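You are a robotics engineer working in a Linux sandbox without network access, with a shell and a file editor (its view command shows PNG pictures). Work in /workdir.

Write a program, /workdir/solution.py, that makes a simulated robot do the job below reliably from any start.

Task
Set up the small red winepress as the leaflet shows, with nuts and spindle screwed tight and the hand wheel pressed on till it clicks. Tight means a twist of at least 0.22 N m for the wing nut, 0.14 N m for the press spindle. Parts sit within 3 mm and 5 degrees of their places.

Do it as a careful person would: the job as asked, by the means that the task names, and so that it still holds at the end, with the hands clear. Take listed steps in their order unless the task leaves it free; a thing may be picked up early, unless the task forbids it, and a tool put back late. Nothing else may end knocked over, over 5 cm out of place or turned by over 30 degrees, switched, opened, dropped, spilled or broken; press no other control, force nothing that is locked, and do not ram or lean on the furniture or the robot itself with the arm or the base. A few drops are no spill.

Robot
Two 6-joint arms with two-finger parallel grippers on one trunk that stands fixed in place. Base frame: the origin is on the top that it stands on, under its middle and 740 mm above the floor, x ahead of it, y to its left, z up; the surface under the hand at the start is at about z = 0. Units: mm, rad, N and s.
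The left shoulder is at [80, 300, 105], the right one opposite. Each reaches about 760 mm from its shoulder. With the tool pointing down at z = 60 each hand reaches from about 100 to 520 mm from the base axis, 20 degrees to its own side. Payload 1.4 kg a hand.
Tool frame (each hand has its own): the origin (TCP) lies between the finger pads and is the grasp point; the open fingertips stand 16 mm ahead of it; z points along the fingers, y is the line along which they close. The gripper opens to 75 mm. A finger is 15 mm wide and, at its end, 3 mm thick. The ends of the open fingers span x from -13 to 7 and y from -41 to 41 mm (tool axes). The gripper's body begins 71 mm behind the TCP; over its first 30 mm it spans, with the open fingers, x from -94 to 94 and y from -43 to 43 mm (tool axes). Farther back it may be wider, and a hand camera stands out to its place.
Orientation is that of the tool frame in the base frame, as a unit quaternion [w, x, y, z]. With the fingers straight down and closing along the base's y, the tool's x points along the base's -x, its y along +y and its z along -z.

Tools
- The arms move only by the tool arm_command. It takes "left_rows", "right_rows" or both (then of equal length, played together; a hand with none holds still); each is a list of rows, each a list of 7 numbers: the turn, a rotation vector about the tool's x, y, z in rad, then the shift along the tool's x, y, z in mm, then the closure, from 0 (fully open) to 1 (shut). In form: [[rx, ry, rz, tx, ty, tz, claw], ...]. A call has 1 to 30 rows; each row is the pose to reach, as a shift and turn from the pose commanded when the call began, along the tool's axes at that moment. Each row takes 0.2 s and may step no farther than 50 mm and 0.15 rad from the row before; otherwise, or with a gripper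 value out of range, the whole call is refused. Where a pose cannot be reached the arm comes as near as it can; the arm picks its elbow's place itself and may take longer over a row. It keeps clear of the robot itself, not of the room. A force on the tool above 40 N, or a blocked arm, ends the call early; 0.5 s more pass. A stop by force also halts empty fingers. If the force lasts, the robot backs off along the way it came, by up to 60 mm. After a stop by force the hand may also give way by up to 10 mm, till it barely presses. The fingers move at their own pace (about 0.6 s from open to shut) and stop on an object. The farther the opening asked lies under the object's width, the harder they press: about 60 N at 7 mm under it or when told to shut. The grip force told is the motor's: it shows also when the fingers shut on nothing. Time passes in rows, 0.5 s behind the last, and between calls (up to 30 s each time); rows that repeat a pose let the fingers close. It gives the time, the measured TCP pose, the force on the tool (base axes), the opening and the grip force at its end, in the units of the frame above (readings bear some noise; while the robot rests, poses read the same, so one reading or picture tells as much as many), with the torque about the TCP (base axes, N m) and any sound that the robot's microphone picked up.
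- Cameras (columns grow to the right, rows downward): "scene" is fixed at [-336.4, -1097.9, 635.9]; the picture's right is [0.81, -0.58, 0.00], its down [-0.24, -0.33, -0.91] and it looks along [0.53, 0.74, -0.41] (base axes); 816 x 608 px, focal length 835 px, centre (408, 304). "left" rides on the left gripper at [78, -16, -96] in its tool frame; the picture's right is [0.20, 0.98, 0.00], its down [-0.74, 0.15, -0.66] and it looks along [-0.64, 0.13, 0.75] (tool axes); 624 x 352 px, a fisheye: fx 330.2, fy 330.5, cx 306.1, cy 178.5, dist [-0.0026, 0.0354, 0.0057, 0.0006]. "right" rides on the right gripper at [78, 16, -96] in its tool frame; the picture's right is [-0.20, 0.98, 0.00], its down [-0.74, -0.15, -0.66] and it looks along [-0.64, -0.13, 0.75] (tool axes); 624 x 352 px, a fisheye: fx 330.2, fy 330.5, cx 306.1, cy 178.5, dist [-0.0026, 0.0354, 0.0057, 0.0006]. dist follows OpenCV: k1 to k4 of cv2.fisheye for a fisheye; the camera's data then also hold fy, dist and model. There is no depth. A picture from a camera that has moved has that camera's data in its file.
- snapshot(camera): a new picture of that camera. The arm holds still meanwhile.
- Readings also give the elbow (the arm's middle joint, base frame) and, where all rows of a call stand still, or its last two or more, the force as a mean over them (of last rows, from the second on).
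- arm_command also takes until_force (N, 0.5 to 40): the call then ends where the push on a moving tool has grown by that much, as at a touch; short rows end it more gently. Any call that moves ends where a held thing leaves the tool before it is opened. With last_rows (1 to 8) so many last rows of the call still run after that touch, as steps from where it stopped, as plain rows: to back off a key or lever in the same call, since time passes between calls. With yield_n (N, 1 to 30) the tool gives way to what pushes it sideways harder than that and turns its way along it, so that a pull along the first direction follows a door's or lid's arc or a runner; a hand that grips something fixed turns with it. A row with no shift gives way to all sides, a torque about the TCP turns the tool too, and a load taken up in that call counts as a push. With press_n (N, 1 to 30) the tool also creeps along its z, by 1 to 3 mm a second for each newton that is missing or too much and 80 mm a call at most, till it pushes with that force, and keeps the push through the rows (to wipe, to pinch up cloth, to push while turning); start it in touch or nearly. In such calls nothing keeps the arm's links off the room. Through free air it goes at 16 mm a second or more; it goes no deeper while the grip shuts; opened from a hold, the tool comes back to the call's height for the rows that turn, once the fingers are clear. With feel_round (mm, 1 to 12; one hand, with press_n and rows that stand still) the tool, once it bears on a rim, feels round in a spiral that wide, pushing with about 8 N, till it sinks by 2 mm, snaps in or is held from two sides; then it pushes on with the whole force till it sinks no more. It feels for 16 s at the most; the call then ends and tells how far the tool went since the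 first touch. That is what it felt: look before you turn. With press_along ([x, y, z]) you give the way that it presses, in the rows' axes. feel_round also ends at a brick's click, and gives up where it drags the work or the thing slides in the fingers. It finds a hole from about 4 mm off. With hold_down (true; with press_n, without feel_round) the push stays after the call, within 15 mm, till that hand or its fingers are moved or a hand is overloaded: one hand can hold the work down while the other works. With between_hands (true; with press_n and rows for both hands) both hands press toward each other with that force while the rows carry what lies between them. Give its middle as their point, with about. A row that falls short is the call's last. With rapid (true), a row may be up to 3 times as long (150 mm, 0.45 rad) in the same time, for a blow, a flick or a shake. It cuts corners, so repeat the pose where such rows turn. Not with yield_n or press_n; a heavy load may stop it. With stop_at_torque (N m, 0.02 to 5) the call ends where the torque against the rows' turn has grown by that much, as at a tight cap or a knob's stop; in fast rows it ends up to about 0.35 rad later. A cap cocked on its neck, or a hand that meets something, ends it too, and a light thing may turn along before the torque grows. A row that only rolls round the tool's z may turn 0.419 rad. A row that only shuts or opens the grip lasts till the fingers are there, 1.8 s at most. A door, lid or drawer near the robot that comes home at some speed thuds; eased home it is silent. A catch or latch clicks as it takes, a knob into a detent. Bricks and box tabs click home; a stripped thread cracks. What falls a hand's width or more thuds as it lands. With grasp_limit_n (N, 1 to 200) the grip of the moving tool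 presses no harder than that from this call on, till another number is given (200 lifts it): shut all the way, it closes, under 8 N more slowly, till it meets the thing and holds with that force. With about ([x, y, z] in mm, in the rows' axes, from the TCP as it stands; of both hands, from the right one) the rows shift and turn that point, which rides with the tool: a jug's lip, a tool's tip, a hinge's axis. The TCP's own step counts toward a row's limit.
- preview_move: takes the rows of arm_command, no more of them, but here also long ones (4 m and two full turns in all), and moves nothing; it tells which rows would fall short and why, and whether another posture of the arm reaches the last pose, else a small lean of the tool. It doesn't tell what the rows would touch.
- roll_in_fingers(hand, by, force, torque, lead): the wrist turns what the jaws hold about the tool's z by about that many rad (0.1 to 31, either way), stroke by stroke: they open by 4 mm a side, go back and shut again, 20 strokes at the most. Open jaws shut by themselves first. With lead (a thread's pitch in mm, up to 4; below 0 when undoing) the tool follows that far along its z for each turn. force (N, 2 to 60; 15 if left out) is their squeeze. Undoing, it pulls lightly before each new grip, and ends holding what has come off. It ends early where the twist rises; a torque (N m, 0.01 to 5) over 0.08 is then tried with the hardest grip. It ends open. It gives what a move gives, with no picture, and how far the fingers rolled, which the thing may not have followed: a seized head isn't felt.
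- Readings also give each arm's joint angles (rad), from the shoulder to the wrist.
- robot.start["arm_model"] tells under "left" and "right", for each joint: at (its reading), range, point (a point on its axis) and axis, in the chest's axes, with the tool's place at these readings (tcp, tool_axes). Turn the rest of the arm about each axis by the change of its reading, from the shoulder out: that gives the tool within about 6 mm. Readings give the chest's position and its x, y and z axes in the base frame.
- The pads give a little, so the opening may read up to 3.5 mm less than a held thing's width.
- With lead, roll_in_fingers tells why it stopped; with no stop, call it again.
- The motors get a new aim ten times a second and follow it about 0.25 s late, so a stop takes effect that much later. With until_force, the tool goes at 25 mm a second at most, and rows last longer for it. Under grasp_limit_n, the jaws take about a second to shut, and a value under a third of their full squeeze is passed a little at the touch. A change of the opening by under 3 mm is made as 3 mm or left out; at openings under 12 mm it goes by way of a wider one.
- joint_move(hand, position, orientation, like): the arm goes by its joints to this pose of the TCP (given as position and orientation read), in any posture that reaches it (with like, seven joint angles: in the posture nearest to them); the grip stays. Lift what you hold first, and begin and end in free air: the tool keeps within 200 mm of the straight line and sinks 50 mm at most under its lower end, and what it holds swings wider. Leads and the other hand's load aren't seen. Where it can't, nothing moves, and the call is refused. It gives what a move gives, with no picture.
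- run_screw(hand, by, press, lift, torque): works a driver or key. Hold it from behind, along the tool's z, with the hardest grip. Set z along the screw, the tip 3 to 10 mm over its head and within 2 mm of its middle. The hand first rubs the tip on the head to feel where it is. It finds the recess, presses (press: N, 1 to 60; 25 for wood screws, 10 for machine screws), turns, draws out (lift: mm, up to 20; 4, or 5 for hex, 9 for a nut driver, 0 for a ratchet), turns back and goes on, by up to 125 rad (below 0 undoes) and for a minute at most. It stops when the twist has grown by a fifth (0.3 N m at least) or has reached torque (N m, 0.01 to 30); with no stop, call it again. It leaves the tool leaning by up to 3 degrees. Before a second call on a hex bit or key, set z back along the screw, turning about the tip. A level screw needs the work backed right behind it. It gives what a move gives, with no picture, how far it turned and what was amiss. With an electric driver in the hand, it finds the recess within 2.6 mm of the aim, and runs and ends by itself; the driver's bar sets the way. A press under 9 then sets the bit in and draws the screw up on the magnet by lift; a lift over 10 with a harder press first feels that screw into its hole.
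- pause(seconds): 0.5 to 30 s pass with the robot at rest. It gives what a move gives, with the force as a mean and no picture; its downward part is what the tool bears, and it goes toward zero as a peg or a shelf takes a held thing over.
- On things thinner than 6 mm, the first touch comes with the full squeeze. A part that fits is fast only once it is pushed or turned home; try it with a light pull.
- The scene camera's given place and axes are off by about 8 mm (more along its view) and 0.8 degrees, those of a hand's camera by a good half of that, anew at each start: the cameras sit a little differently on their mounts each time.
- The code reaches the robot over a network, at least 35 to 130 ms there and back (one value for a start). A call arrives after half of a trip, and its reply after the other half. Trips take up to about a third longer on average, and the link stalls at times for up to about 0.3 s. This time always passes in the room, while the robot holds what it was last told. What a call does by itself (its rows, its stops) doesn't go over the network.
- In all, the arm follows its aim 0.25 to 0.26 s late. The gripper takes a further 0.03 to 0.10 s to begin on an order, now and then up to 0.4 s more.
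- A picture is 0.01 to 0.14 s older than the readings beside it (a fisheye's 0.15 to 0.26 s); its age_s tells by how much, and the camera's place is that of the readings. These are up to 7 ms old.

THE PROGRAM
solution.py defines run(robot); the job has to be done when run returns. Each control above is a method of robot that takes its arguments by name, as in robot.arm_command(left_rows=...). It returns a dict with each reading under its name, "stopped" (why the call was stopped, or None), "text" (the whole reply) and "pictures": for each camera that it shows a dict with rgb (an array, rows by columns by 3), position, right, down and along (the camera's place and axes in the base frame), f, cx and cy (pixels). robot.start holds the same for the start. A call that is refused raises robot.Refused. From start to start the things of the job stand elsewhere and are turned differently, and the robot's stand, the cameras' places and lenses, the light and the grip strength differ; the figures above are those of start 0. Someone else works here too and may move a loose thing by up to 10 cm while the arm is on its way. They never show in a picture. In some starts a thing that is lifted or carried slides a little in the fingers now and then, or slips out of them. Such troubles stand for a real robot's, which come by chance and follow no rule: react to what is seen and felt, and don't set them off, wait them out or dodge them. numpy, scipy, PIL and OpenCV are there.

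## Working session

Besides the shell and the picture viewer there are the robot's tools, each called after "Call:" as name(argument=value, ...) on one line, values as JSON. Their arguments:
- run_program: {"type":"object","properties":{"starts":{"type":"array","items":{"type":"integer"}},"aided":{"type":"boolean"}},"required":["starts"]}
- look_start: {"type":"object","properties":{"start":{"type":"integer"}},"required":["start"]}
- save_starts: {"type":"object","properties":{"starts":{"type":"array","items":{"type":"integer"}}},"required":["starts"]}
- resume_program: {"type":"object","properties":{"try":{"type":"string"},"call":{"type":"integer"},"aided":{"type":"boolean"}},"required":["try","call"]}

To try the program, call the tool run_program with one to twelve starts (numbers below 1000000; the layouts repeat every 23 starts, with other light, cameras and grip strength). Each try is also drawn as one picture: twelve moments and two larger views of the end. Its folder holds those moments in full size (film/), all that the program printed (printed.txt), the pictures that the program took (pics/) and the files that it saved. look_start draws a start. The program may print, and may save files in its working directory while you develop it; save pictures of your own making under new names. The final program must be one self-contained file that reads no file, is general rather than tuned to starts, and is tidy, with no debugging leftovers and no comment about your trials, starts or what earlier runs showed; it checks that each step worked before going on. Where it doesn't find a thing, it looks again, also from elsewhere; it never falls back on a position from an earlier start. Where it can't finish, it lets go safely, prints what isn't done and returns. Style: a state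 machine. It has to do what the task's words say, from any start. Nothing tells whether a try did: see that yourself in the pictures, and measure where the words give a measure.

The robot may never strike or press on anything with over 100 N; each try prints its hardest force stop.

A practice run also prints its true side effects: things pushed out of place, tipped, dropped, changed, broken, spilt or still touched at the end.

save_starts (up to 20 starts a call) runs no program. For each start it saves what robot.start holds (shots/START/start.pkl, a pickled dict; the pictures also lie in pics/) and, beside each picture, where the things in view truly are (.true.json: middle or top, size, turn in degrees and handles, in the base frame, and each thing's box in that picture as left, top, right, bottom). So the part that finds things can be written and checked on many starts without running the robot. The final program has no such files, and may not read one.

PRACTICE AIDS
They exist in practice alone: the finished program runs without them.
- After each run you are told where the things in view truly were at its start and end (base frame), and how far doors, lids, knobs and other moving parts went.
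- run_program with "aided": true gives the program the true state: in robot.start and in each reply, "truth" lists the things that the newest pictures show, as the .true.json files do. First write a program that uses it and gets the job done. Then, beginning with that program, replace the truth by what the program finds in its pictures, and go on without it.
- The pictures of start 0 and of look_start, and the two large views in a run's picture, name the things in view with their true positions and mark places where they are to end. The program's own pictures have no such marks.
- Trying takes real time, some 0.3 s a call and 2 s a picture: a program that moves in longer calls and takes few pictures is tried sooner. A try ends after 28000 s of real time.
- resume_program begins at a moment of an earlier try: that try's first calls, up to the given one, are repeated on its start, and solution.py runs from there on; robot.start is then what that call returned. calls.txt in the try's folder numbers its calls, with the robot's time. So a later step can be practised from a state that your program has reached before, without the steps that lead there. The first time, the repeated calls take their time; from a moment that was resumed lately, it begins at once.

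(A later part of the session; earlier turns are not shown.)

```bash
cd /workdir && sed -n 60,163p src/10_geometry.py; cat src/40_vision.py
```

```text
    points = np.asarray(points)
    origin = T[..., None, :3, 3] if points.ndim > 1 else T[..., :3, 3]
    return points @ np.swapaxes(T[..., :3, :3], -1, -2) + origin


def adjoint(T):
    """Carries a small motion (a six-vector) from T's frame into its parent's."""
    R = T[:3, :3]
    return np.block([[R, np.cross(T[:3, 3], R.T).T], [np.zeros((3, 3)), R]])


def about(point, T):
    """The motion T, carried out about a point."""
    return shift(*point) @ T @ shift(*-np.asarray(point, float))


def between(A, B, part):
    """Poses on the straight way from A to B."""
    return A @ motion(np.multiply.outer(part, six_vector(inv(A) @ B)))


def heading(v):
    return np.arctan2(v[..., 1], v[..., 0])


def angle_between(a, b):
    return np.arccos(np.clip((unit(a) * unit(b)).sum(-1), -1, 1))


def wrap(angle, period=2 * np.pi):
    return (angle + period / 2) % period - period / 2


def lattice(*axes):
    return np.stack(np.meshgrid(*axes, indexing="ij"), -1).reshape(-1, len(axes))


def span(reach, step):
    n = int(round(reach / step))
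    return np.arange(-n, n + 1) * float(step)


# ---------------------------------------------------------------------------
# Kinematics. `side` is +1 for the left arm and -1 for the right one.
# ---------------------------------------------------------------------------

JOINT_AXIS = (2, 1, 1, 1, 0, 2)
JOINT_LOW = np.array([-2.5, -1.535, 0.36, -1.535, -1.45, -2.059])
JOINT_HIGH = np.array([2.5, 2.059, 3.054, 1.535, 1.45, 2.059])
TCP_OFFSET = np.array([44.0, 0.0, 166.3])
LINK_MASSES = ((1, (0, 0, 132), 1.4), (2, (-55, 0, 125), 1.0), (3, (0, 0, 50), 0.45),
               (4, (0, 0, 0), 0.4), (5, (10, 0, 70), 0.8))


def links(q, side):
    """The frames of the six joints and of the tool."""
    q = np.asarray(q, float)
    steps = ((60, 300 * side, 0), (20, 0, 105), (0, 0, 264), (-60, 0, 245), (0, 0, 74), (0, 0, 0))
    frames, T = [], np.eye(4)
    for j, step in enumerate(steps):
        T = T @ shift(*step) @ turn(JOINT_AXIS[j], q[..., j])
        frames.append(T)
    return frames + [T @ shift(*TCP_OFFSET)]


def forward(q, side):
    return links(q, side)[-1]


def inverse(T, side):
    """Joint angles for a tool pose; out of reach, they break the elbow's limit."""
    R = T[..., :3, :3]
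    wrist = T[..., :3, 3] - R @ TCP_OFFSET - [60, 300 * side, 105]
    q1 = heading(wrist)
    A = turn(2, -q1)[..., :3, :3] @ R
    q5 = -np.arcsin(np.clip(A[..., 1, 2], -1, 1))
    q6 = np.arctan2(A[..., 1, 0], A[..., 1, 1])
    pitch = np.arctan2(A[..., 0, 2], A[..., 2, 2])
    r = norm(wrist[..., :2]) - 20 - 74 * np.sin(pitch)
    z = wrist[..., 2] - 74 * np.cos(pitch)
    upper, fore = 264.0, np.hypot(245, 60)
    bend = np.arccos(np.clip((r * r + z * z - upper ** 2 - fore ** 2) / (2 * upper * fore), -1, 1))
    q2 = np.arctan2(r, z) - np.arctan2(fore * np.sin(bend), upper + fore * np.cos(bend))
    q3 = bend + np.arctan2(60, 245)
    return np.stack([q1, q2, q3, wrap(pitch - q2 - q3), q5, q6], -1)


def joint_room(q):
    return np.minimum(q - JOINT_LOW, JOINT_HIGH - q).min(-1)


def jacobian(frames, point):
    """Rows per joint: the speed of a point on the tool, and the rate of turning."""
    axes = np.stack([frames[j][..., :3, JOINT_AXIS[j]] for j in range(6)], -2)
    levers = np.stack([point - frames[j][..., :3, 3] for j in range(6)], -2)
    return np.concatenate([np.cross(axes, levers), axes], -1)


def gravity_torque(q):
    frames, torque = links(q, 0), np.zeros(np.shape(q))
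    for link, centre, mass in LINK_MASSES:
        rise = jacobian(frames, apply(frames[link], centre))[..., :link + 1, 2]
        torque[..., :link + 1] -= 9.81e-3 * mass * rise
    return torque
# ---------------------------------------------------------------------------
# Pictures: projection, edges and features
# ---------------------------------------------------------------------------

NUDGE = np.array([0.05] * 3 + [2e-4] * 3)
NUDGES = motion(np.diag(NUDGE))
EDGE_BIAS = 0.5
OPPONENT_COLOURS = np.float32([[0.33, 0.8, 0.3], [0.33, -0.8, 0.3], [0.33, 0, -0.6]])


def hidden(points, triangles, slack=1.0):
    """Which points lie behind a triangle, as seen from the origin."""
    if not len(triangles) or not len(points):
        return np.zeros(len(points), bool)
    sides = np.cross(triangles, np.roll(triangles, -1, 1))
    volume = (sides[:, 0] * triangles[:, 2]).sum(1)
    sides, volume = np.float32(sides[volume < 0]), np.float32(volume[volume < 0])
    rays = np.float32(points * (1 - slack / norm(points))[:, None])
    a, b, c = (rays @ sides[:, k].T for k in range(3))
    return ((np.maximum(np.maximum(a, b), c) <= 0) & (a + b + c < volume)).any(1)


def cone(middle, radius):
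    """Half the angle under which a ball is seen from the origin."""
    return np.arcsin(np.minimum(1, radius / norm(middle)))


def sample(image, uv, how=cv2.INTER_LINEAR):
    return cv2.remap(image, np.float32(uv), None, how, borderMode=cv2.BORDER_REPLICATE)


def colour_gradients(rgb):
    """The gradients of three opponent colours, and how large noise makes them."""
    colours = cv2.GaussianBlur(np.float32(rgb), (0, 0), 0.6) @ OPPONENT_COLOURS
    gx, gy = cv2.Sobel(colours, -1, 1, 0) / 8, cv2.Sobel(colours, -1, 0, 1) / 8
    return gx, gy, 0.7 + 0.012 * cv2.blur(colours[..., 0], (9, 9))


def edge_maps(gx, gy, noise):
    """For eight directions of the normal: how surely an edge runs through each pixel."""
    xx, xy, yy = (np.einsum("ijk,ijk->ij", a, b) / noise ** 2 for a, b in ((gx, gx), (gx, gy), (gy, gy)))
    maps = []
    for angle in np.arange(8) * np.pi / 8:
        c, s = float(np.cos(angle)), float(np.sin(angle))
        across = np.abs(c * c * xx + 2 * c * s * xy + s * s * yy)
        edge = np.maximum(0, np.sqrt(across) - 2 * np.sqrt(np.abs(xx + yy - across))) ** 2
        maps.append(edge / (edge + 6))
    return maps


def tints(rgb):
    """Redness, yellowness and brightness, on a log scale."""
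    return np.log(np.float32(rgb) + 20) @ np.float32([[1, 0, 0], [-1, 1, 1], [0, -1, 0]])


def normal_index(tangent):
    return np.rint(heading(tangent) * 8 / np.pi + 4).astype(int) % 8


class Picture:
    """A picture of a hand's fisheye camera. `eye` is its frame, `wood` the table's tint in that camera."""

    def __init__(self, data, eye, opening, wood):
        self.rgb, self.eye, self.opening, self.wood = data["rgb"], eye, opening, wood
        self.focal = np.array([data["f"], data["fy"]])
        self.centre = np.array([data["cx"], data["cy"]])
        self.lens = np.r_[np.asarray(data["dist"], float)[::-1], 1]
        self.size = np.array(self.rgb.shape[1::-1])
        self.gx, self.gy, self.noise = colour_gradients(self.rgb)
        self.unblotted, self.screens = np.ones(self.noise.shape, np.float32), []
        self.place_gripper()

    def place_gripper(self):
        self.gripper = apply(inv(self.eye.local.value), gripper_triangles(self.opening))

    def project(self, points):
        r = np.hypot(points[..., 0], points[..., 1]) + 1e-9
        angle = np.arctan2(r, points[..., 2])
        scale = angle * np.polyval(self.lens, angle ** 2) / r
        return points[..., :2] * scale[..., None] * self.focal + self.centre

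    def rays(self, uv):
        xy = (uv - self.centre) / self.focal
        angle = r = norm(xy)[..., None] + 1e-9
        for _ in range(8):
            angle = r / np.polyval(self.lens, angle ** 2)
        return np.concatenate([xy / r * np.sin(angle), np.cos(angle)], -1)

    def inside(self, uv, border=3):
        return ((uv > border) & (uv < self.size - 1 - border)).all(-1)

    def shows(self, points, screens):
        """Which points, given in the camera's frame, are in the picture and behind none of the screens."""
        shown = self.inside(self.project(points))
        for triangles in screens:
            shown[shown] = ~hidden(points[shown], triangles)
        return shown

    def screens_for(self, middle, radius):
        """The triangles that may hide a ball; `screens` lists the middle, radius and triangles of things."""
        return [self.gripper] + [triangles for centre, size, triangles in self.screens
                                 if angle_between(middle, centre) < cone(middle, radius) + cone(centre, size)]

    def blot(self, outlines, centres, radii):
        """Takes some outlines and balls out of the picture's edges."""
        for edges in outlines:
            along = edges.across[:, ::-1] * [2.5, -2.5]
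            cv2.polylines(self.unblotted, np.int32(8 * np.stack([edges.uv - along, edges.uv + along], 1)), False, 0, 4, shift=3)
        for (u, v), size in zip(self.project(centres), self.focal[0] * cone(centres, radii)):
            cv2.circle(self.unblotted, (int(u), int(v)), int(size), 0, -1)
        self.gx, self.gy = self.gx * self.unblotted[..., None], self.gy * self.unblotted[..., None]

    def tints_at(self, points):
        return tints(sample(self.rgb, self.project(points)[None])[0]) if len(points) else np.zeros((0, 3))

    def against_wood(self, tint):
        """A tint less the wood's, free of the camera's colour cast and saturation."""
        return (tint - self.wood) / [self.wood[1] + self.wood[0], self.wood[1] + self.wood[0], 1]

    def covered(self, triangles):
        """An image that is 1 where some triangles are in the way and 0 elsewhere."""
        mask = np.zeros(self.rgb.shape[:2], np.float32)
        corners = triangles[(triangles[..., 2] > 1).all(1)]
        along = np.linspace(0, 1, 6)[:, None]
        rims = corners[:, :, None] * (1 - along) + np.roll(corners, -1, 1)[:, :, None] * along
        for rim in self.project(rims).reshape(len(corners), 18, 2):
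            cv2.fillPoly(mask, [np.int32(np.rint(rim))], 1)
        return mask

    def open_pixels(self):
        """An image that is 0 on the gripper and at the border, and 1 elsewhere."""
        return cv2.erode(1 - self.covered(self.gripper), np.ones((7, 7)), borderValue=0)

    def pixels(self, uv):
        """The rows and columns that are nearest to some places."""
        return tuple((uv[..., k] + 0.5).clip(0, self.size[k] - 1).astype(int) for k in (1, 0))

    def features(self):
        """Rays and descriptors of SIFT features off the gripper."""
        grey = cv2.createCLAHE(2.0, (6, 4)).apply(cv2.cvtColor(self.rgb, cv2.COLOR_RGB2GRAY))
        sift = cv2.SIFT_create(1500, contrastThreshold=0.015)
        points, descriptors = sift.detectAndCompute(grey, np.uint8(self.open_pixels()))
        if len(points) < 2:
            return np.zeros((0, 3)), np.zeros((0, 128))
        uv = np.array([point.pt for point in points]) - 0.25
        return self.rays(uv), np.sqrt(descriptors / descriptors.sum(1, keepdims=True))


def outline(shape, T, step):
    """Points, `step` radians apart, on the edges that show from the origin, with their tangents and edge numbers."""
    facing = (shape.normals * (inv(T)[:3, 3] - shape.ends[:, :1])).sum(2) > 0
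    ends = shape.ends[(facing[:, 0] != facing[:, 1]) | (shape.sharp & facing[:, 0])]
    seen = apply(T, ends)
    lengths = norm(unit(seen[:, 0]) - unit(seen[:, 1])) / step
    total = np.r_[0, np.cumsum(lengths)]
    at = np.arange(0.5, total[-1])
    edge = np.searchsorted(total, at) - 1
    tangents = ends[edge, 1] - ends[edge, 0]
    points = ends[edge, 0] + ((at - total[edge]) / lengths[edge])[:, None] * tangents
    shown = ~hidden(apply(T, points), apply(T, shape.triangles))
    return points[shown], unit(tangents[shown]), edge[shown]


class Edges:
    """The outline of a shape in a picture, with the picture's edges near each of its points."""

    def __init__(self, picture, shape, T, screens, reach):
        self.picture = picture
        points, tangents, lines = outline(shape, T, 4 / picture.focal[0])
        seen = apply(T, points)
        shown = picture.shows(seen, screens)
        self.points, self.tangents, self.lines = points[shown], tangents[shown], lines[shown]
        self.count = len(self.points)
        self.share = self.count / max(len(points), 1)
        if self.count:
            self.uv = picture.project(seen[shown])
            along = unit(picture.project(apply(T, self.points + 0.1 * self.tangents)) - self.uv)
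            self.across = along[:, ::-1] * [1, -1]
            self.collect(along, reach)

    def collect(self, along, reach):
        """Keeps the four strongest edges on the normal of each point."""
        picture, steps = self.picture, span(reach, 0.5)
        lines = self.uv[:, None] + steps[:, None] * self.across[:, None]
        gx, gy = (sum(sample(g, lines + k * along[:, None], cv2.INTER_CUBIC) for k in (-1, 0, 1)) / 3
                  for g in (picture.gx, picture.gy))
        slope, skew = (norm(gx * d[:, :1, None] + gy * d[:, 1:, None]) for d in (self.across, along))
        strength = np.maximum(0, slope - 1.5 * skew) / sample(picture.noise, lines)
        a, b, c = slope[:, :-2], slope[:, 1:-1], slope[:, 2:]
        strength = strength[:, 1:-1] * ((b >= a) & (b > c))
        places = steps[1:-1] + 0.25 * (a - c) / np.minimum(a - 2 * b + c, -1e-6)
        best = np.argsort(-strength, 1)[:, :4]
        strength = np.take_along_axis(strength, best, 1)
        self.found = np.take_along_axis(places, best, 1).clip(-reach, reach)
        self.trust = strength ** 2 / (strength ** 2 + 4) * np.sqrt(strength / (strength[:, :1] + 1e-6))

    def offsets(self, T):
        return ((self.picture.project(apply(T, self.points)) - self.uv) * self.across).sum(-1)

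    def agreement(self, T, blur):
        """For each point, how well an edge of the picture lies on it."""
        misses = self.found - self.offsets(T)[..., None]
        return (self.trust * np.exp(-0.5 * (misses / blur) ** 2)).max(-1)

    def pull(self, T, blur):
        """Information and gradient for a small motion of the shape in its own axes."""
        offsets = self.offsets(T)
        misses = self.found - offsets[:, None]
        shares = self.trust * np.exp(-0.5 * (misses / blur) ** 2)
        total = shares.sum(1)
        miss = (shares * misses).sum(1) / (total + 1e-9)
        J = (self.offsets(T @ NUDGES) - offsets) / NUDGE[:, None]
        weights = total / (total + 0.15) / blur ** 2
        weighted = J * weights
        shared = np.array([np.bincount(self.lines, row) for row in weighted])
        weighted -= (shared / (np.bincount(self.lines, weights) + EDGE_BIAS ** -2))[:, self.lines] * weights
        damping = np.eye(6) + weighted @ J.T @ self.common_error(T)
        return np.linalg.solve(damping, weighted @ J.T), np.linalg.solve(damping, weighted @ miss)

    def common_error(self, T):
        """The covariance of errors that all points share, which their number doesn't lessen."""
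        middle = self.points.mean(0)
        sight = middle - inv(T)[:3, 3]
        sideways = 0.2 * norm(sight) / self.picture.focal[0]
        turning = sideways / (norm(self.points - middle).mean() + 1)
        cov = np.diag([sideways ** 2] * 3 + [turning ** 2] * 3)
        cov[:3, :3] += np.outer(sight, sight) * turning ** 2
        carry = adjoint(shift(*middle))
        return carry @ cov @ carry.T


class Overlap:
    """Features that two pictures share."""

    def __init__(self, first, second, features):
        self.eyes = first.eye, second.eye
        (rays_a, a), (rays_b, b) = features[first], features[second]
        self.rays = np.zeros((2, 0, 3))
        if len(a) and len(b):
            likeness = a @ b.T
            match, top = likeness.argmax(1), np.partition(likeness, -2, 1)[:, -2:]
            mutual = likeness.argmax(0)[match] == np.arange(len(a))
            good = mutual & (1 - top[:, 1] < 0.6 * (1 - top[:, 0])) & (top[:, 1] > 0.85)
            self.rays = np.stack([rays_a[good], rays_b[match[good]]])

    def geometry(self, A, B):
        """Per feature: the pixels by which its rays miss each other, where they cross and how sharply."""
        a, b = (rays @ np.swapaxes(T[..., :3, :3], -1, -2) for rays, T in zip(self.rays, (A, B)))
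        start = A[..., None, :3, 3]
        baseline = B[..., None, :3, 3] - start
        ta, tb, ab = np.cross(baseline, a), np.cross(baseline, b), np.cross(a, b)
        miss = 330 * (ta * b).sum(-1) / np.sqrt((ta * ta + tb * tb).sum(-1) + 1e-9)
        depth = (tb * ab).sum(-1) / ((ab * ab).sum(-1) + 1e-12)
        return miss, start + depth[..., None] * a, np.where(depth > 100, norm(ab), 0)

    def term(self, blur):
        A, B = (eye.pose for eye in self.eyes)
        miss, _, crossing = self.geometry(A, B)
        J = np.concatenate([(self.geometry(*moved)[0] - miss) / NUDGE[:, None]
                            for moved in ((NUDGES @ A, B), (A, NUDGES @ B))])
        weighted = J * (crossing > 0) / (1 + (miss / blur) ** 2 / 2) ** 2 / blur ** 2
        return np.concatenate([eye.jacobian() for eye in self.eyes]), weighted @ J.T, -weighted @ miss

    def points(self):
        miss, points, crossing = self.geometry(*(eye.pose for eye in self.eyes))
        return points[(np.abs(miss) < 0.8) & (crossing > 0.2)]
```

```bash
cd /workdir && awk 'length>120{print FILENAME":"FNR": "$0}' src/*.py | sed 's/src\///'
```

```text
40_vision.py:108:             cv2.polylines(self.unblotted, np.int32(8 * np.stack([edges.uv - along, edges.uv + along], 1)), False, 0, 4, shift=3)
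50_search.py:49:     "rack": ((0.12, 0.2, -0.35), (0.12, 0.2, 0.3)), "plunger": (OAK, (0.12, 0.2, 0.3)), "stave": (OAK, (0.11, 0.16, 0.35)),
50_search.py:271:         sharp = [cv2.GaussianBlur(edge * free, (0, 0), 0.8) for edge in edge_maps(picture.gx, picture.gy, picture.noise)]
50_search.py:278:         return sum(paint[picture.pixels(picture.project(apply(into, points)))] for picture, into, paint, _ in self.views)
50_search.py:287:             starts, ends, skin = np.split(picture.project(apply(T, self.sketches[(sights @ self.SIGHTS.T).argmin(1)])), [32, 64], 1)
50_search.py:321:             moves = self.random.normal(0, step * sizes, (len(poses), 24, 6)) * (self.random.random((len(poses), 24, 6)) < 0.6)
50_search.py:372:         found = (Edges(picture, self.shape, T, picture.screens_for(apply(T, self.shape.middle), self.shape.radius), reach)
50_search.py:390:         own, around = (picture.tints_at(points[picture.shows(points, [apply(T, self.shape.triangles), picture.gripper])])
60_arm.py:33:     """The nearest posture that the joints allow. Where the elbow can't stretch enough, its neighbours make up for it."""
60_arm.py:97:         return np.concatenate([np.c_[apply(frames[link], balls[:, :3]), balls[:, 3]] for link, balls in ARM_BALLS.items()])
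70_scene.py:12: FINDING_ORDER = ("press", "ring", "hoop", "yoke", "rack", "block", "plunger", "wheel", "beaker", "parcel", "spindle", "nut")
70_scene.py:82:             yield Sighting(picture, picture.eye.parent, FINGERS[side], screens, reach, shift(y=side * picture.opening / 2))
70_scene.py:163:         near = [other for other in self.parts() if other is thing or norm(other.middle - eye) < 200 + other.shape.radius]
70_scene.py:196:         picture.screens = [(apply(into, thing.middle), thing.shape.radius, apply(into @ thing.pose, thing.shape.triangles))
70_scene.py:222:         found = [pair for rest, period in rests for pair in top.candidates(thing.kind, shape, rest, period, allowed, count)]
75_paths.py:34:             return np.concatenate([self.room(part, opening, but, grasping) for part in np.array_split(q, len(q) // 100)])
78_parts.py:69:                  turns=None, spare=(), askew=(), pitch=70, force=200, lift=16, play=0.4, lean=0.003, near=4.0, overshoot=0.0):
78_parts.py:124:     "beaker": Part("press", [shift(*BEAKER_SPOT, SPOT_TOP)], ROUND, [Pinch((0, 0, 28), 0, 53, 10)], weight=0.9, force=20,
78_parts.py:126:     "ring": Part("press", [shift(z=TRAY_FLOOR)], spins(8), [Pinch((47.3, 0, 15), azimuth, 18.6, 10) for azimuth in (0, 180)],
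78_parts.py:134:                   weight=0.17, lift=28, entry=[key(33), key(25.5)], catch=feel(RING_HEIGHT, 6, down=2), caught=17, stride=1.6,
78_parts.py:137:                  [Pinch((50.4, 0, 14.5), azimuth, 15, 11) for azimuth in (0, 180)], weight=2.2, entry=[key(24), key(16.5)],
78_parts.py:145:                  entry=[key(34), key(29.5)], catch=feel(STUD_RIM, 6, 1), caught=22.5, stride=0.8, home=[key(0, down=2)], deep=10),
78_parts.py:156:     "wheel": Part("spindle", [shift(z=HEX_TOP)], ROUND, [Pinch((0, 0, 8), 0, 58, 12)], weight=0.7, entry=[key(22), key(16.5)],
80_plans.py:77:         """The strain of taking a part that lies at some poses, for each of its twins; `roughly` skips the room round it."""
80_plans.py:230:         """The hand, its grips and the range of bearings that give the longest strokes, over a quarter turn, on a screw."""
80_plans.py:235:             grips = np.array([turn(2, (90 - pinch.azimuth) * DEG) @ Hold(pinch, pitch).pose for pinch in thread.pinches])
85_hands.py:121:         thing.put(self.pinch(hold) @ inv(hold.pinch @ motion(off * [1, 0, 1, 0, 1, 0])), IN_HAND, arm.tool, self.pinch(hold))
85_hands.py:136:         self.scene.examine(self.arm, self.arm.held, SLID_IN_HAND, pinch, self.arm.pose @ self.grasped, SLIDES @ self.arm.held.pose)
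90_job.py:102:         plans = (self.planner.plan(group, seats[0]) for group in ([misplaced] if misplaced else [on_table, racked]) if group)
90_job.py:138:         pictures += [picture for picture in self.pictures if picture.shows(apply(inv(picture.eye.pose), place[None]), [])]
90_job.py:169:         if not (self.hand.approach(plan.thing, plan.twin, plan.hold) and self.hand.take(plan.thing, plan.twin, plan.hold)):
```

```bash
cd /workdir && cat src/50_search.py
```

```text
# ---------------------------------------------------------------------------
# Finding the table and the things on it
# ---------------------------------------------------------------------------

AREA = np.array([[20.0, -760.0], [780.0, 860.0]])
CELL = 2.0


def upside_down(kind):
    return about(SHAPES[kind].middle, turn(0, np.pi))


def resting(kind, tilt, azimuth=0):
    """The pose on the table, with its middle over the origin, of a thing that is tipped by so many degrees."""
    shape = SHAPES[kind]
    pose = turn(0, tilt * DEG) @ turn(2, azimuth * DEG) @ shift(*-shape.middle)
    return shift(z=-apply(pose, shape.ends.reshape(-1, 3))[:, 2].min()) @ pose


# The ways in which a thing can rest on the table, the usual one first: its tilt, the azimuth of that tilt
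# and the turn after which it looks the same.
RESTS = {kind: [(resting(kind, tilt, azimuth), period * DEG) for tilt, azimuth, period in rests] for kind, rests in {
    "press": [(0, 0, 360)],
    "ring": [(0, 0, 45)],
    "hoop": [(0, 0, 45)],
    "yoke": [(0, 0, 180), (90, 0, 360)],
    "rack": [(0, 0, 360)],
    "block": [(0, 0, 90)],
    "beaker": [(0, 0, 0), (88, 0, 360), (180, 0, 0)],
    "parcel": [(0, 0, 0), (90, 0, 180)],
    "plunger": [(0, 0, 0), (112, 0, 360)],
    "wheel": [(0, 0, 0)],
    "nut": [(90, 0, 360), (0, 0, 180), (122, 0, 360), (90, 20, 360), (90, -20, 360)],
    "stave": [(0, 0, 180), (90, 90, 180), (90, 0, 180)],
}.items()}
RESTS["spindle"] = [(shift(z=-2.2) @ resting("spindle", 83), 2 * np.pi)]

# The ways to lay a thing down, the best first. A nut that is laid with its wings level rolls over.
STEADY_RESTS = RESTS | {"nut": RESTS["nut"][1:], "beaker": RESTS["beaker"][:2], "yoke": RESTS["yoke"][:1]}

# How well the pictures usually bear out a thing's outline.
USUAL_SUPPORT = dict.fromkeys(SHAPES, 0.72) | {"parcel": 0.35, "spindle": 0.56, "beaker": 0.63, "nut": 0.66}

# Redness, yellowness and brightness against the table's wood, and how much they vary.
RED, BLACK, OAK = (0.8, -0.3, -0.5), (-0.29, -0.5, -0.72), (0.2, 0.39, -0.3)
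TINTS = {
    "press": ((0.25, -0.05, -0.5), (0.3, 0.2, 0.4)), "hoop": (RED, (0.35, 0.25, 0.4)), "yoke": (RED, (0.35, 0.25, 0.4)),
    "ring": (BLACK, (0.15, 0.2, 0.3)), "wheel": (BLACK, (0.15, 0.2, 0.3)),
    "rack": ((0.12, 0.2, -0.35), (0.12, 0.2, 0.3)), "plunger": (OAK, (0.12, 0.2, 0.3)), "stave": (OAK, (0.11, 0.16, 0.35)),
    "block": ((-0.03, 0, 0), (0.1, 0.15, 0.2)), "parcel": ((-0.06, -0.03, 0.02), (0.08, 0.12, 0.12)),
    "beaker": ((-0.14, -0.24, -0.2), (0.12, 0.15, 0.2)), "nut": ((-0.01, 0.47, -0.1), (0.13, 0.22, 0.3)),
    "spindle": ((-0.22, -0.42, -0.25), (0.1, 0.16, 0.3)), "table": ((0, 0, 0), (0.06, 0.08, 0.2)),
}


def nearest_rest(kind, pose, twins):
    """The way to rest on the table that is most like a pose."""
    rests = np.concatenate([rest @ twins for rest, _ in RESTS[kind]])
    rest = rests[(rests[:, 2, :3] @ pose[2, :3]).argmax()]
    return shift(*apply(pose, SHAPES[kind].middle)[:2]) @ turn(2, heading((pose @ inv(rest))[:, 0])) @ rest


def distinct(poses, shape):
    """Leaves out the poses that put a shape nearly where an earlier one does."""
    kept = []
    for pose in poses:
        if all(np.abs(shape.distance(apply(inv(other) @ pose, shape.skin)) - shape.distance(shape.skin)).mean() > 0.6
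               for other in kept):
            kept.append(pose)
    return kept


def tint_misfit(kind, tint, channels=3):
    usual, spread = TINTS[kind]
    return (((tint - usual) / spread)[..., :channels] ** 2).sum(-1)


def square(middle, reach):
    return middle[:2] + [[-reach], [reach]]


def level_grid(low, high, step):
    x, y = (np.arange(a, b, step) for a, b in zip(low, high))
    return np.stack(np.broadcast_arrays(x[:, None], y[None], 0.0), -1)


def table_plane(pictures):
    """The frame of the nearly level plane on which the pictures' textures agree best."""
    tile, heights = 10, span(40, 2)
    grid = level_grid((60, -700), (710, 800), 5)
    total, squares = np.zeros((2, len(heights)) + grid.shape[:2], np.float32)
    for picture in pictures:
        grey = np.float32(picture.rgb).sum(2)
        fine = cv2.GaussianBlur(grey, (0, 0), 1.0) - cv2.GaussianBlur(grey, (0, 0), 2.5)
        fine *= picture.open_pixels() / np.sqrt(cv2.GaussianBlur(fine ** 2, (0, 0), 5) + 9)
        into = inv(picture.eye.pose)
        under, level, over = (picture.project(apply(into, grid + z * UP)) for z in (-40, 0, 40))
        for k, u in enumerate(heights / 40):
            texture = sample(fine, level + u * (over - under) / 2 + u * u * ((over + under) / 2 - level))
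            total[k] += texture
            squares[k] += texture ** 2
    rows, columns = np.array(grid.shape[:2]) // tile
    match = (total ** 2 - squares).reshape(len(heights), rows, tile, columns, tile).mean((2, 4))
    match = np.arcsinh(match.reshape(len(heights), -1))
    middles = grid.reshape(rows, tile, columns, tile, 3).mean((1, 3)).reshape(-1, 3) - [350, 0, -1]
    plane = np.zeros(3)
    for steps in ((0.005, 0.003, 2), (0.001, 0.0006, 0.4)):
        planes = plane + lattice(span(12, 1), span(12, 1), span(12, 1)) * steps
        index = (planes @ middles.T - heights[0]) / 2
        scores = sum(np.interp(at, np.arange(len(heights)), m) for at, m in zip(index.T, match.T))
        plane = planes[scores.argmax()]
    return motion([350, 0, plane[2], plane[1], -plane[0], 0]) @ shift(x=-350)


def find_leaflet(points):
    """The pose of the leaning sheet on which the most features lie."""
    points = points[(points[:, 2] > 15) & (points[:, 0] < AREA[1, 0] - 40)]
    best, pose = 40, None
    for yaw in span(15, 0.5) * DEG:
        sheet = apply(inv(turn(2, yaw) @ LEAFLET_LEAN), points)
        for level in sheet[:40 * (len(sheet) // 40):len(sheet) // 40 or 1, 2]:
            across = np.sort(sheet[np.abs(sheet[:, 2] - level) < 2.5, 1])
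            ends = np.searchsorted(across, across + 410)
            first = (ends - np.arange(len(ends))).argmax()
            if ends[first] - first > best:
                best, middle = ends[first] - first, np.percentile(across[first:ends[first]], [0.5, 99.5]).mean()
                pose = turn(2, yaw) @ shift(level / LEAFLET_LEAN[0, 2], middle)
    return pose


class Bench:
    """The bare wood. Past its rim other things may stand, the taller the farther out."""

    def __init__(self, top):
        wood = np.uint8((np.abs(top.paint[..., :2]) < [0.22, 0.24]).all(-1))
        gains, cells = cv2.morphologyEx(wood, cv2.MORPH_OPEN, np.ones((9, 9))).ravel() - 0.3, top.grid.reshape(-1, 3)
        self.inward, self.rim = np.array([[1.0, 0]]), AREA[0, :1]
        for side in (90, -90, 180):
            normals = turn(2, (side + span(6, 0.5)) * DEG)[:, :2, 0]
            levels = (np.int32((cells[:, :2] @ normal + 1000) / CELL) for normal in normals)
            cut_off = np.cumsum([np.bincount(level, gains * (self.inset(cells) > 0), 1000) for level in levels], 1)
            k, level = np.unravel_index(cut_off.argmin(), cut_off.shape)
            self.inward, self.rim = np.r_[self.inward, [normals[k]]], np.r_[self.rim, (level + 1) * CELL - 1000]
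        self.gaps = CELL * cv2.distanceTransform(cv2.medianBlur(wood, 7), cv2.DIST_L2, 3)

    def bare(self, points):
        """How far points are from anything that isn't the colour of wood."""
        cells = ((points[..., :2] - AREA[0]) / CELL).astype(int).clip(0, np.array(self.gaps.shape) - 1)
        return self.gaps[cells[..., 0], cells[..., 1]]

    def take_in(self, points):
        """Moves the rim out past points at which a part was found."""
        self.rim = np.minimum(self.rim, (points[:, :2] @ self.inward.T).min(0))

    def inset(self, points):
        return (points[..., :2] @ self.inward.T - self.rim).min(-1)

    def height(self, points):
        return np.clip(-0.6 * (self.inset(points) + 15), 0, 130)


class TopView:
    """The pictures laid onto level planes, on which level edges keep their true shape."""

    MARGIN = 90

    def __init__(self, pictures, area):
        self.pictures, self.low = pictures, area[0]
        self.grid = level_grid(*area, CELL)
        self.masks = [picture.open_pixels() * picture.unblotted for picture in pictures]
        self.slices, self.paint = {}, self.tints(10)

    def layers(self, z):
        """Per picture: the window of cells that it shows, their colours and their weights."""
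        for picture, mask in zip(self.pictures, self.masks):
            eye = picture.eye.pose
            into = inv(eye)
            coarse = self.grid[::8, ::8] + z * UP
            quality = ((eye[2, 3] - z) / norm(coarse - eye[:3, 3])).clip(0, 1)
            cells = np.argwhere((sample(mask, picture.project(apply(into, coarse))) > 0) & (quality > 0.5))
            if not len(cells):
                continue
            window = tuple(slice(max(0, 8 * a - 8), 8 * b + 9) for a, b in zip(cells.min(0), cells.max(0)))
            points = self.grid[window] + z * UP
            uv = picture.project(apply(into, points))
            steep = ((eye[2, 3] - z) / norm(points - eye[:3, 3]) - 0.5).clip(0, 1)
            blur = max(0.3, 0.35 * CELL * picture.focal[0] / max(eye[2, 3] - z, 60))
            colours = sample(cv2.GaussianBlur(picture.rgb, (0, 0), blur), uv)
            yield picture, window, colours, np.float32(2 * steep * sample(mask, uv))

    def edges(self, z):
        if z not in self.slices:
            total = np.zeros((8,) + self.grid.shape[:2], np.float32)
            weights = np.full(self.grid.shape[:2], 0.1, np.float32)
            for _, window, colours, weight in self.layers(z):
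                gx, gy, noise = colour_gradients(colours)
                for k, edge in enumerate(edge_maps(gy, gx, noise)):
                    total[k][window] += weight * edge
                weights[window] += weight
            spread = [cv2.GaussianBlur(cv2.dilate(edge / weights, np.ones((2, 2))), (0, 0), 0.7) for edge in total]
            self.slices[z] = [np.pad(np.int8(100 * (edge - cv2.blur(edge, (15, 15)))), self.MARGIN)
                              for edge in spread]
        return self.slices[z]

    def tints(self, z):
        """Each cell's tint against the wood; far from any tint where no picture shows the cell."""
        total = np.zeros(self.grid.shape[:2] + (4,), np.float32) + [0.01, 0.01, 0.01, 1e-3]
        for picture, window, colours, weight in self.layers(z):
            total[window] += np.dstack([picture.against_wood(tints(colours)) * weight[..., None], weight])
        return np.float32(total[..., :3] / total[..., 3:])

    def candidates(self, kind, shape, rest, period, allowed, count):
        """The poses at which the shape's outline from above and its colour fit best, each after its score."""
        far = turn(0, np.pi) @ shift(z=-3000) @ rest
        points, tangents, _ = outline(shape, far, 2 / 3000)
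        chosen = np.linspace(0, len(points) - 1, min(len(points), 70)).astype(int)
        points, tangents = apply(rest, points[chosen]), tangents[chosen] @ rest[:3, :3].T
        levels = np.array([6, 11, 16, 22, 26, 33, 39, 48, 60, 66, 80, 96, 167, 192])
        levels = levels[np.abs(points[:, 2:] - levels).argmin(1)]
        rows, columns = self.grid.shape[:2]
        skin = apply(rest, shape.skin[::8])
        paint = np.exp(-tint_misfit(kind, self.paint, 2) / 2) * 20 * len(points) / len(skin)
        paint = np.pad(np.int16(paint), self.MARGIN)
        best, best_yaw = np.zeros((rows, columns), np.int16), np.zeros((rows, columns), np.float32)
        for yaw in np.linspace(0, period, int(period * norm(points[:, :2]).mean() / 2.5) + 2)[:-1]:
            score = np.zeros((rows, columns), np.int16)
            cells = np.rint(apply(turn(2, yaw), points)[:, :2] / CELL).astype(int) + self.MARGIN
            for (i, j), k, z in zip(cells, normal_index(apply(turn(2, yaw), tangents)), levels):
                score += self.edges(z)[k][i:i + rows, j:j + columns]
            for i, j in np.rint(apply(turn(2, yaw), skin)[:, :2] / CELL).astype(int) + self.MARGIN:
                score += paint[i:i + rows, j:j + columns]
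            best_yaw[score > best] = yaw
            np.maximum(best, score, out=best)
        best *= allowed
        for _ in range(count):
            i, j = np.unravel_index(best.argmax(), best.shape)
            yield best[i, j] / len(points), shift(*self.grid[i, j] - [1, 1, 0]) @ turn(2, best_yaw[i, j]) @ rest
            best[max(0, i - 6):i + 7, max(0, j - 6):j + 7] = 0


def sphere(count):
    """Directions that are spread evenly."""
    k = np.arange(count) + 0.5
    return (turn(2, 2.4 * k) @ turn(1, np.arccos(1 - 2 * k / count)))[:, :3, 2]


class Swarm:
    """Flocks of poses of a fallen part, which climb to where the pictures show its colour and its outline."""

    SIGHTS = sphere(300)
    BLURS = (11, 7, 3)
    ROUNDS = ((0, 5, 48), (0, 4, 24), (1, 3, 24), (1, 2.5, 12), (1, 2, 12), (2, 1.5, 6), (2, 1, 4), (2, 0.7, 2))

    def __init__(self, kind, pictures):
        self.kind, self.shape, self.random = kind, SHAPES[kind], np.random.default_rng(0)
        self.sketches = np.array([self.sketch(sight) for sight in self.SIGHTS])
        self.views = [(picture, inv(picture.eye.pose), *self.maps(picture)) for picture in pictures]

    def sketch(self, sight):
        """The two ends of 32 dashes on the outline that shows from one side, and some points of the skin."""
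        points, tangents, _ = outline(self.shape, shift(*-self.shape.middle - 250 * sight), 0.006)
        chosen = np.linspace(0, len(points) - 1, 32).astype(int)
        return np.r_[points[chosen], (points + tangents)[chosen], self.shape.skin[::10]]

    def maps(self, picture):
        """How much each pixel speaks for the part: by its tint and, for each blur and direction, by its edges."""
        tint, free = picture.against_wood(tints(cv2.GaussianBlur(picture.rgb, (0, 0), 1))), picture.open_pixels()
        own, wood = (np.exp(-tint_misfit(kind, tint, 2) / 4) for kind in (self.kind, "table"))
        paint = (own - wood - 0.08) / (own + wood + 0.08) * free * cv2.dilate(picture.unblotted, np.ones((7, 7)))
        known = picture.covered(np.concatenate([triangles for _, _, triangles in picture.screens]))
        sharp = [cv2.GaussianBlur(edge * free, (0, 0), 0.8) for edge in edge_maps(picture.gx, picture.gy, picture.noise)]
        spread = (cv2.GaussianBlur(cv2.dilate(edge, np.ones((blur // 2 + 1,) * 2)), (0, 0), blur / 4)
                  for blur in self.BLURS for edge in sharp)
        edges = np.array([np.int8(100 * free * (edge - cv2.blur(edge, (41, 41)))) for edge in spread])
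        return np.float32(cv2.GaussianBlur(np.where(known, 0.4 * paint.clip(0), paint), (0, 0), 1.5)), edges

    def colour(self, points):
        return sum(paint[picture.pixels(picture.project(apply(into, points)))] for picture, into, paint, _ in self.views)

    def score(self, poses, level):
        total = np.zeros(len(poses))
        for picture, into, paint, edges in self.views:
            middles = apply(into @ poses, self.shape.middle)
            shown = picture.inside(picture.project(middles), -30)
            T = into @ poses[shown]
            sights = (middles[shown, None] @ T[:, :3, :3])[:, 0]
            starts, ends, skin = np.split(picture.project(apply(T, self.sketches[(sights @ self.SIGHTS.T).argmin(1)])), [32, 64], 1)
            total[shown] += edges[(8 * level + normal_index(ends - starts), *picture.pixels(starts))].mean(1) / 100
            total[shown] += (0.35 - 0.1 * level) * paint[picture.pixels(skin)].mean(1)
        return total

    def over_table(self, poses):
        lowest = (poses[..., 2, :3] @ self.shape.skin.T + poses[..., 2, 3:]).min(-1)
        return shift(z=-lowest.clip(None, 0)) @ poses

    def flock(self, seeds):
        """The best of many poses that put the skin on one of the seeds; half of them are near some way to rest."""
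        random, rests = self.random, [rest for rest, _ in RESTS[self.kind]]
        leans = motion(random.normal(0, [0, 0, 0, 0.15, 0.15, 0], (2000, 6))) @ random.choice(rests, 2000)
        tumbles = turn(0, np.arccos(random.uniform(-1, 1, 2000))) @ turn(2, random.uniform(-np.pi, np.pi, 2000))
        turns = turn(2, random.uniform(-np.pi, np.pi, 4000)) @ np.r_[leans, tumbles]
        anchors = apply(turns, random.choice(self.shape.skin, (4000, 1)))[:, 0]
        poses = self.over_table(shift(*(random.choice(seeds, 4000) - anchors).T) @ turns)
        return poses[np.argsort(-self.score(poses, 0))[:48]]

    def flocks(self, points, count):
        """Flocks round those of the points that have the part's colour most."""
        colour = self.colour(points) - points[:, 2] / 300
        left = colour.copy()
        for _ in range(count):
            if left.max(initial=0) > 0.1:
                near = norm(points - points[left.argmax()]) < 30
                yield self.flock(points[near & (colour > 0.6 * left.max())])
                left[near] = 0

    def climb(self, poses, gaps):
        """The best poses that a flock gets to, with their scores; `gaps` tells how far points are from other things."""
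        spread = (self.shape.skin - self.shape.middle) ** 2
        sizes = np.r_[1, 1, 1, 1 / (1.3 * np.sqrt(spread.sum(1).mean() - spread.mean(0)))]
        for level, step, count in self.ROUNDS:
            moves = self.random.normal(0, step * sizes, (len(poses), 24, 6)) * (self.random.random((len(poses), 24, 6)) < 0.6)
            moves[:, 0] = 0
            tried = self.over_table(poses[:, None] @ about(self.shape.middle, motion(moves)))
            scores = self.score(tried.reshape(-1, 4, 4), level).reshape(-1, 24)
            poses = tried[np.arange(len(tried)), scores.argmax(1)]
            gap = gaps(apply(poses, self.shape.skin[::3]))
            scores = scores.max(1) - 0.3 * (-gap - 2).clip(0).mean(1) - 0.01 * (gap.min(1) - 4).clip(0)
            best = np.argsort(-scores)[:count]
            poses, scores = poses[best], scores[best]
        return list(zip(scores, poses))


class Guess:
    """A shape at a pose, fitted to the pictures that show it best and judged by all that show it.

    The fit slides it over the table, or moves it every way if it is `free`.
    """

    def __init__(self, kind, shape, pose, pictures, free=False):
        self.kind, self.shape, self.pose, self.free = kind, shape, pose, free
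        self.into = {picture: inv(picture.eye.pose) for picture in pictures}
        best = pictures = [edges.picture for edges in self.outlines(pictures, 1)]
        for reach, blur in ((6, 2.5), (4, 1.2), (3, 0.8)):
            found = [edges for edges in self.outlines(best, reach) if edges.share > 0.4]
            found = sorted(found, key=lambda edges: -edges.count)[:5]
            best = [edges.picture for edges in found]
            for _ in range(3 if found else 0):
                self.slide(found, blur)
        found, self.support, self.tint = self.outlines(pictures, 3), 0.0, np.zeros(3)
        if best and found:
            blur = 0.7 + shape.radius / 220
            agreement = np.concatenate([edges.agreement(self.seen_in(edges.picture), blur) for edges in found])
            self.support = agreement.sum() / (len(agreement) + 10)
            self.tint = np.median([self.tint_in(picture) for picture in best], 0)

    @property
    def middle(self):
        return apply(self.pose, self.shape.middle)

    @property
    def merit(self):
        return self.support - 0.02 * tint_misfit(self.kind, self.tint)

    @property
    def quality(self):
        return self.merit / max(USUAL_SUPPORT[self.kind], 0.48)

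    def seen_in(self, picture):
        return self.into[picture] @ self.pose

    def outlines(self, pictures, reach):
        found = (Edges(picture, self.shape, T, picture.screens_for(apply(T, self.shape.middle), self.shape.radius), reach)
                 for picture, T in zip(pictures, map(self.seen_in, pictures)))
        return [edges for edges in found if edges.count > 8]

    def slide(self, found, blur):
        frame, axes = shift(*self.middle), np.eye(6) if self.free else np.eye(6)[:, [0, 1, 5]]
        ways = adjoint(inv(self.pose) @ frame) @ axes
        H, g = map(sum, zip(*(edges.pull(self.seen_in(edges.picture), blur) for edges in found)))
        step = np.linalg.solve(ways.T @ H @ ways + np.diag(np.repeat([0.05, 30], 3) @ axes), ways.T @ g)
        self.pose = frame @ motion(axes @ step) @ inv(frame) @ self.pose

    def or_reversed(self):
        """The better of this guess and of that with its ends changed over."""
        pose = about(self.middle, turn(2, np.pi)) @ self.pose
        return max(self, Guess(self.kind, self.shape, pose, list(self.into), self.free), key=lambda guess: guess.merit)

    def tint_in(self, picture):
        T, ring = self.seen_in(picture), polygon(self.shape.radius + 8, 0, 40, self.middle[:2])
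        own, around = (picture.tints_at(points[picture.shows(points, [apply(T, self.shape.triangles), picture.gripper])])
                       for points in (apply(T, self.shape.skin), apply(self.into[picture], ring)))
        if not len(own) or not len(around):
            return np.zeros(3)
        return np.r_[picture.against_wood(np.median(own, 0))[:2], np.median(own[:, 2]) - np.median(around[:, 2])]
```

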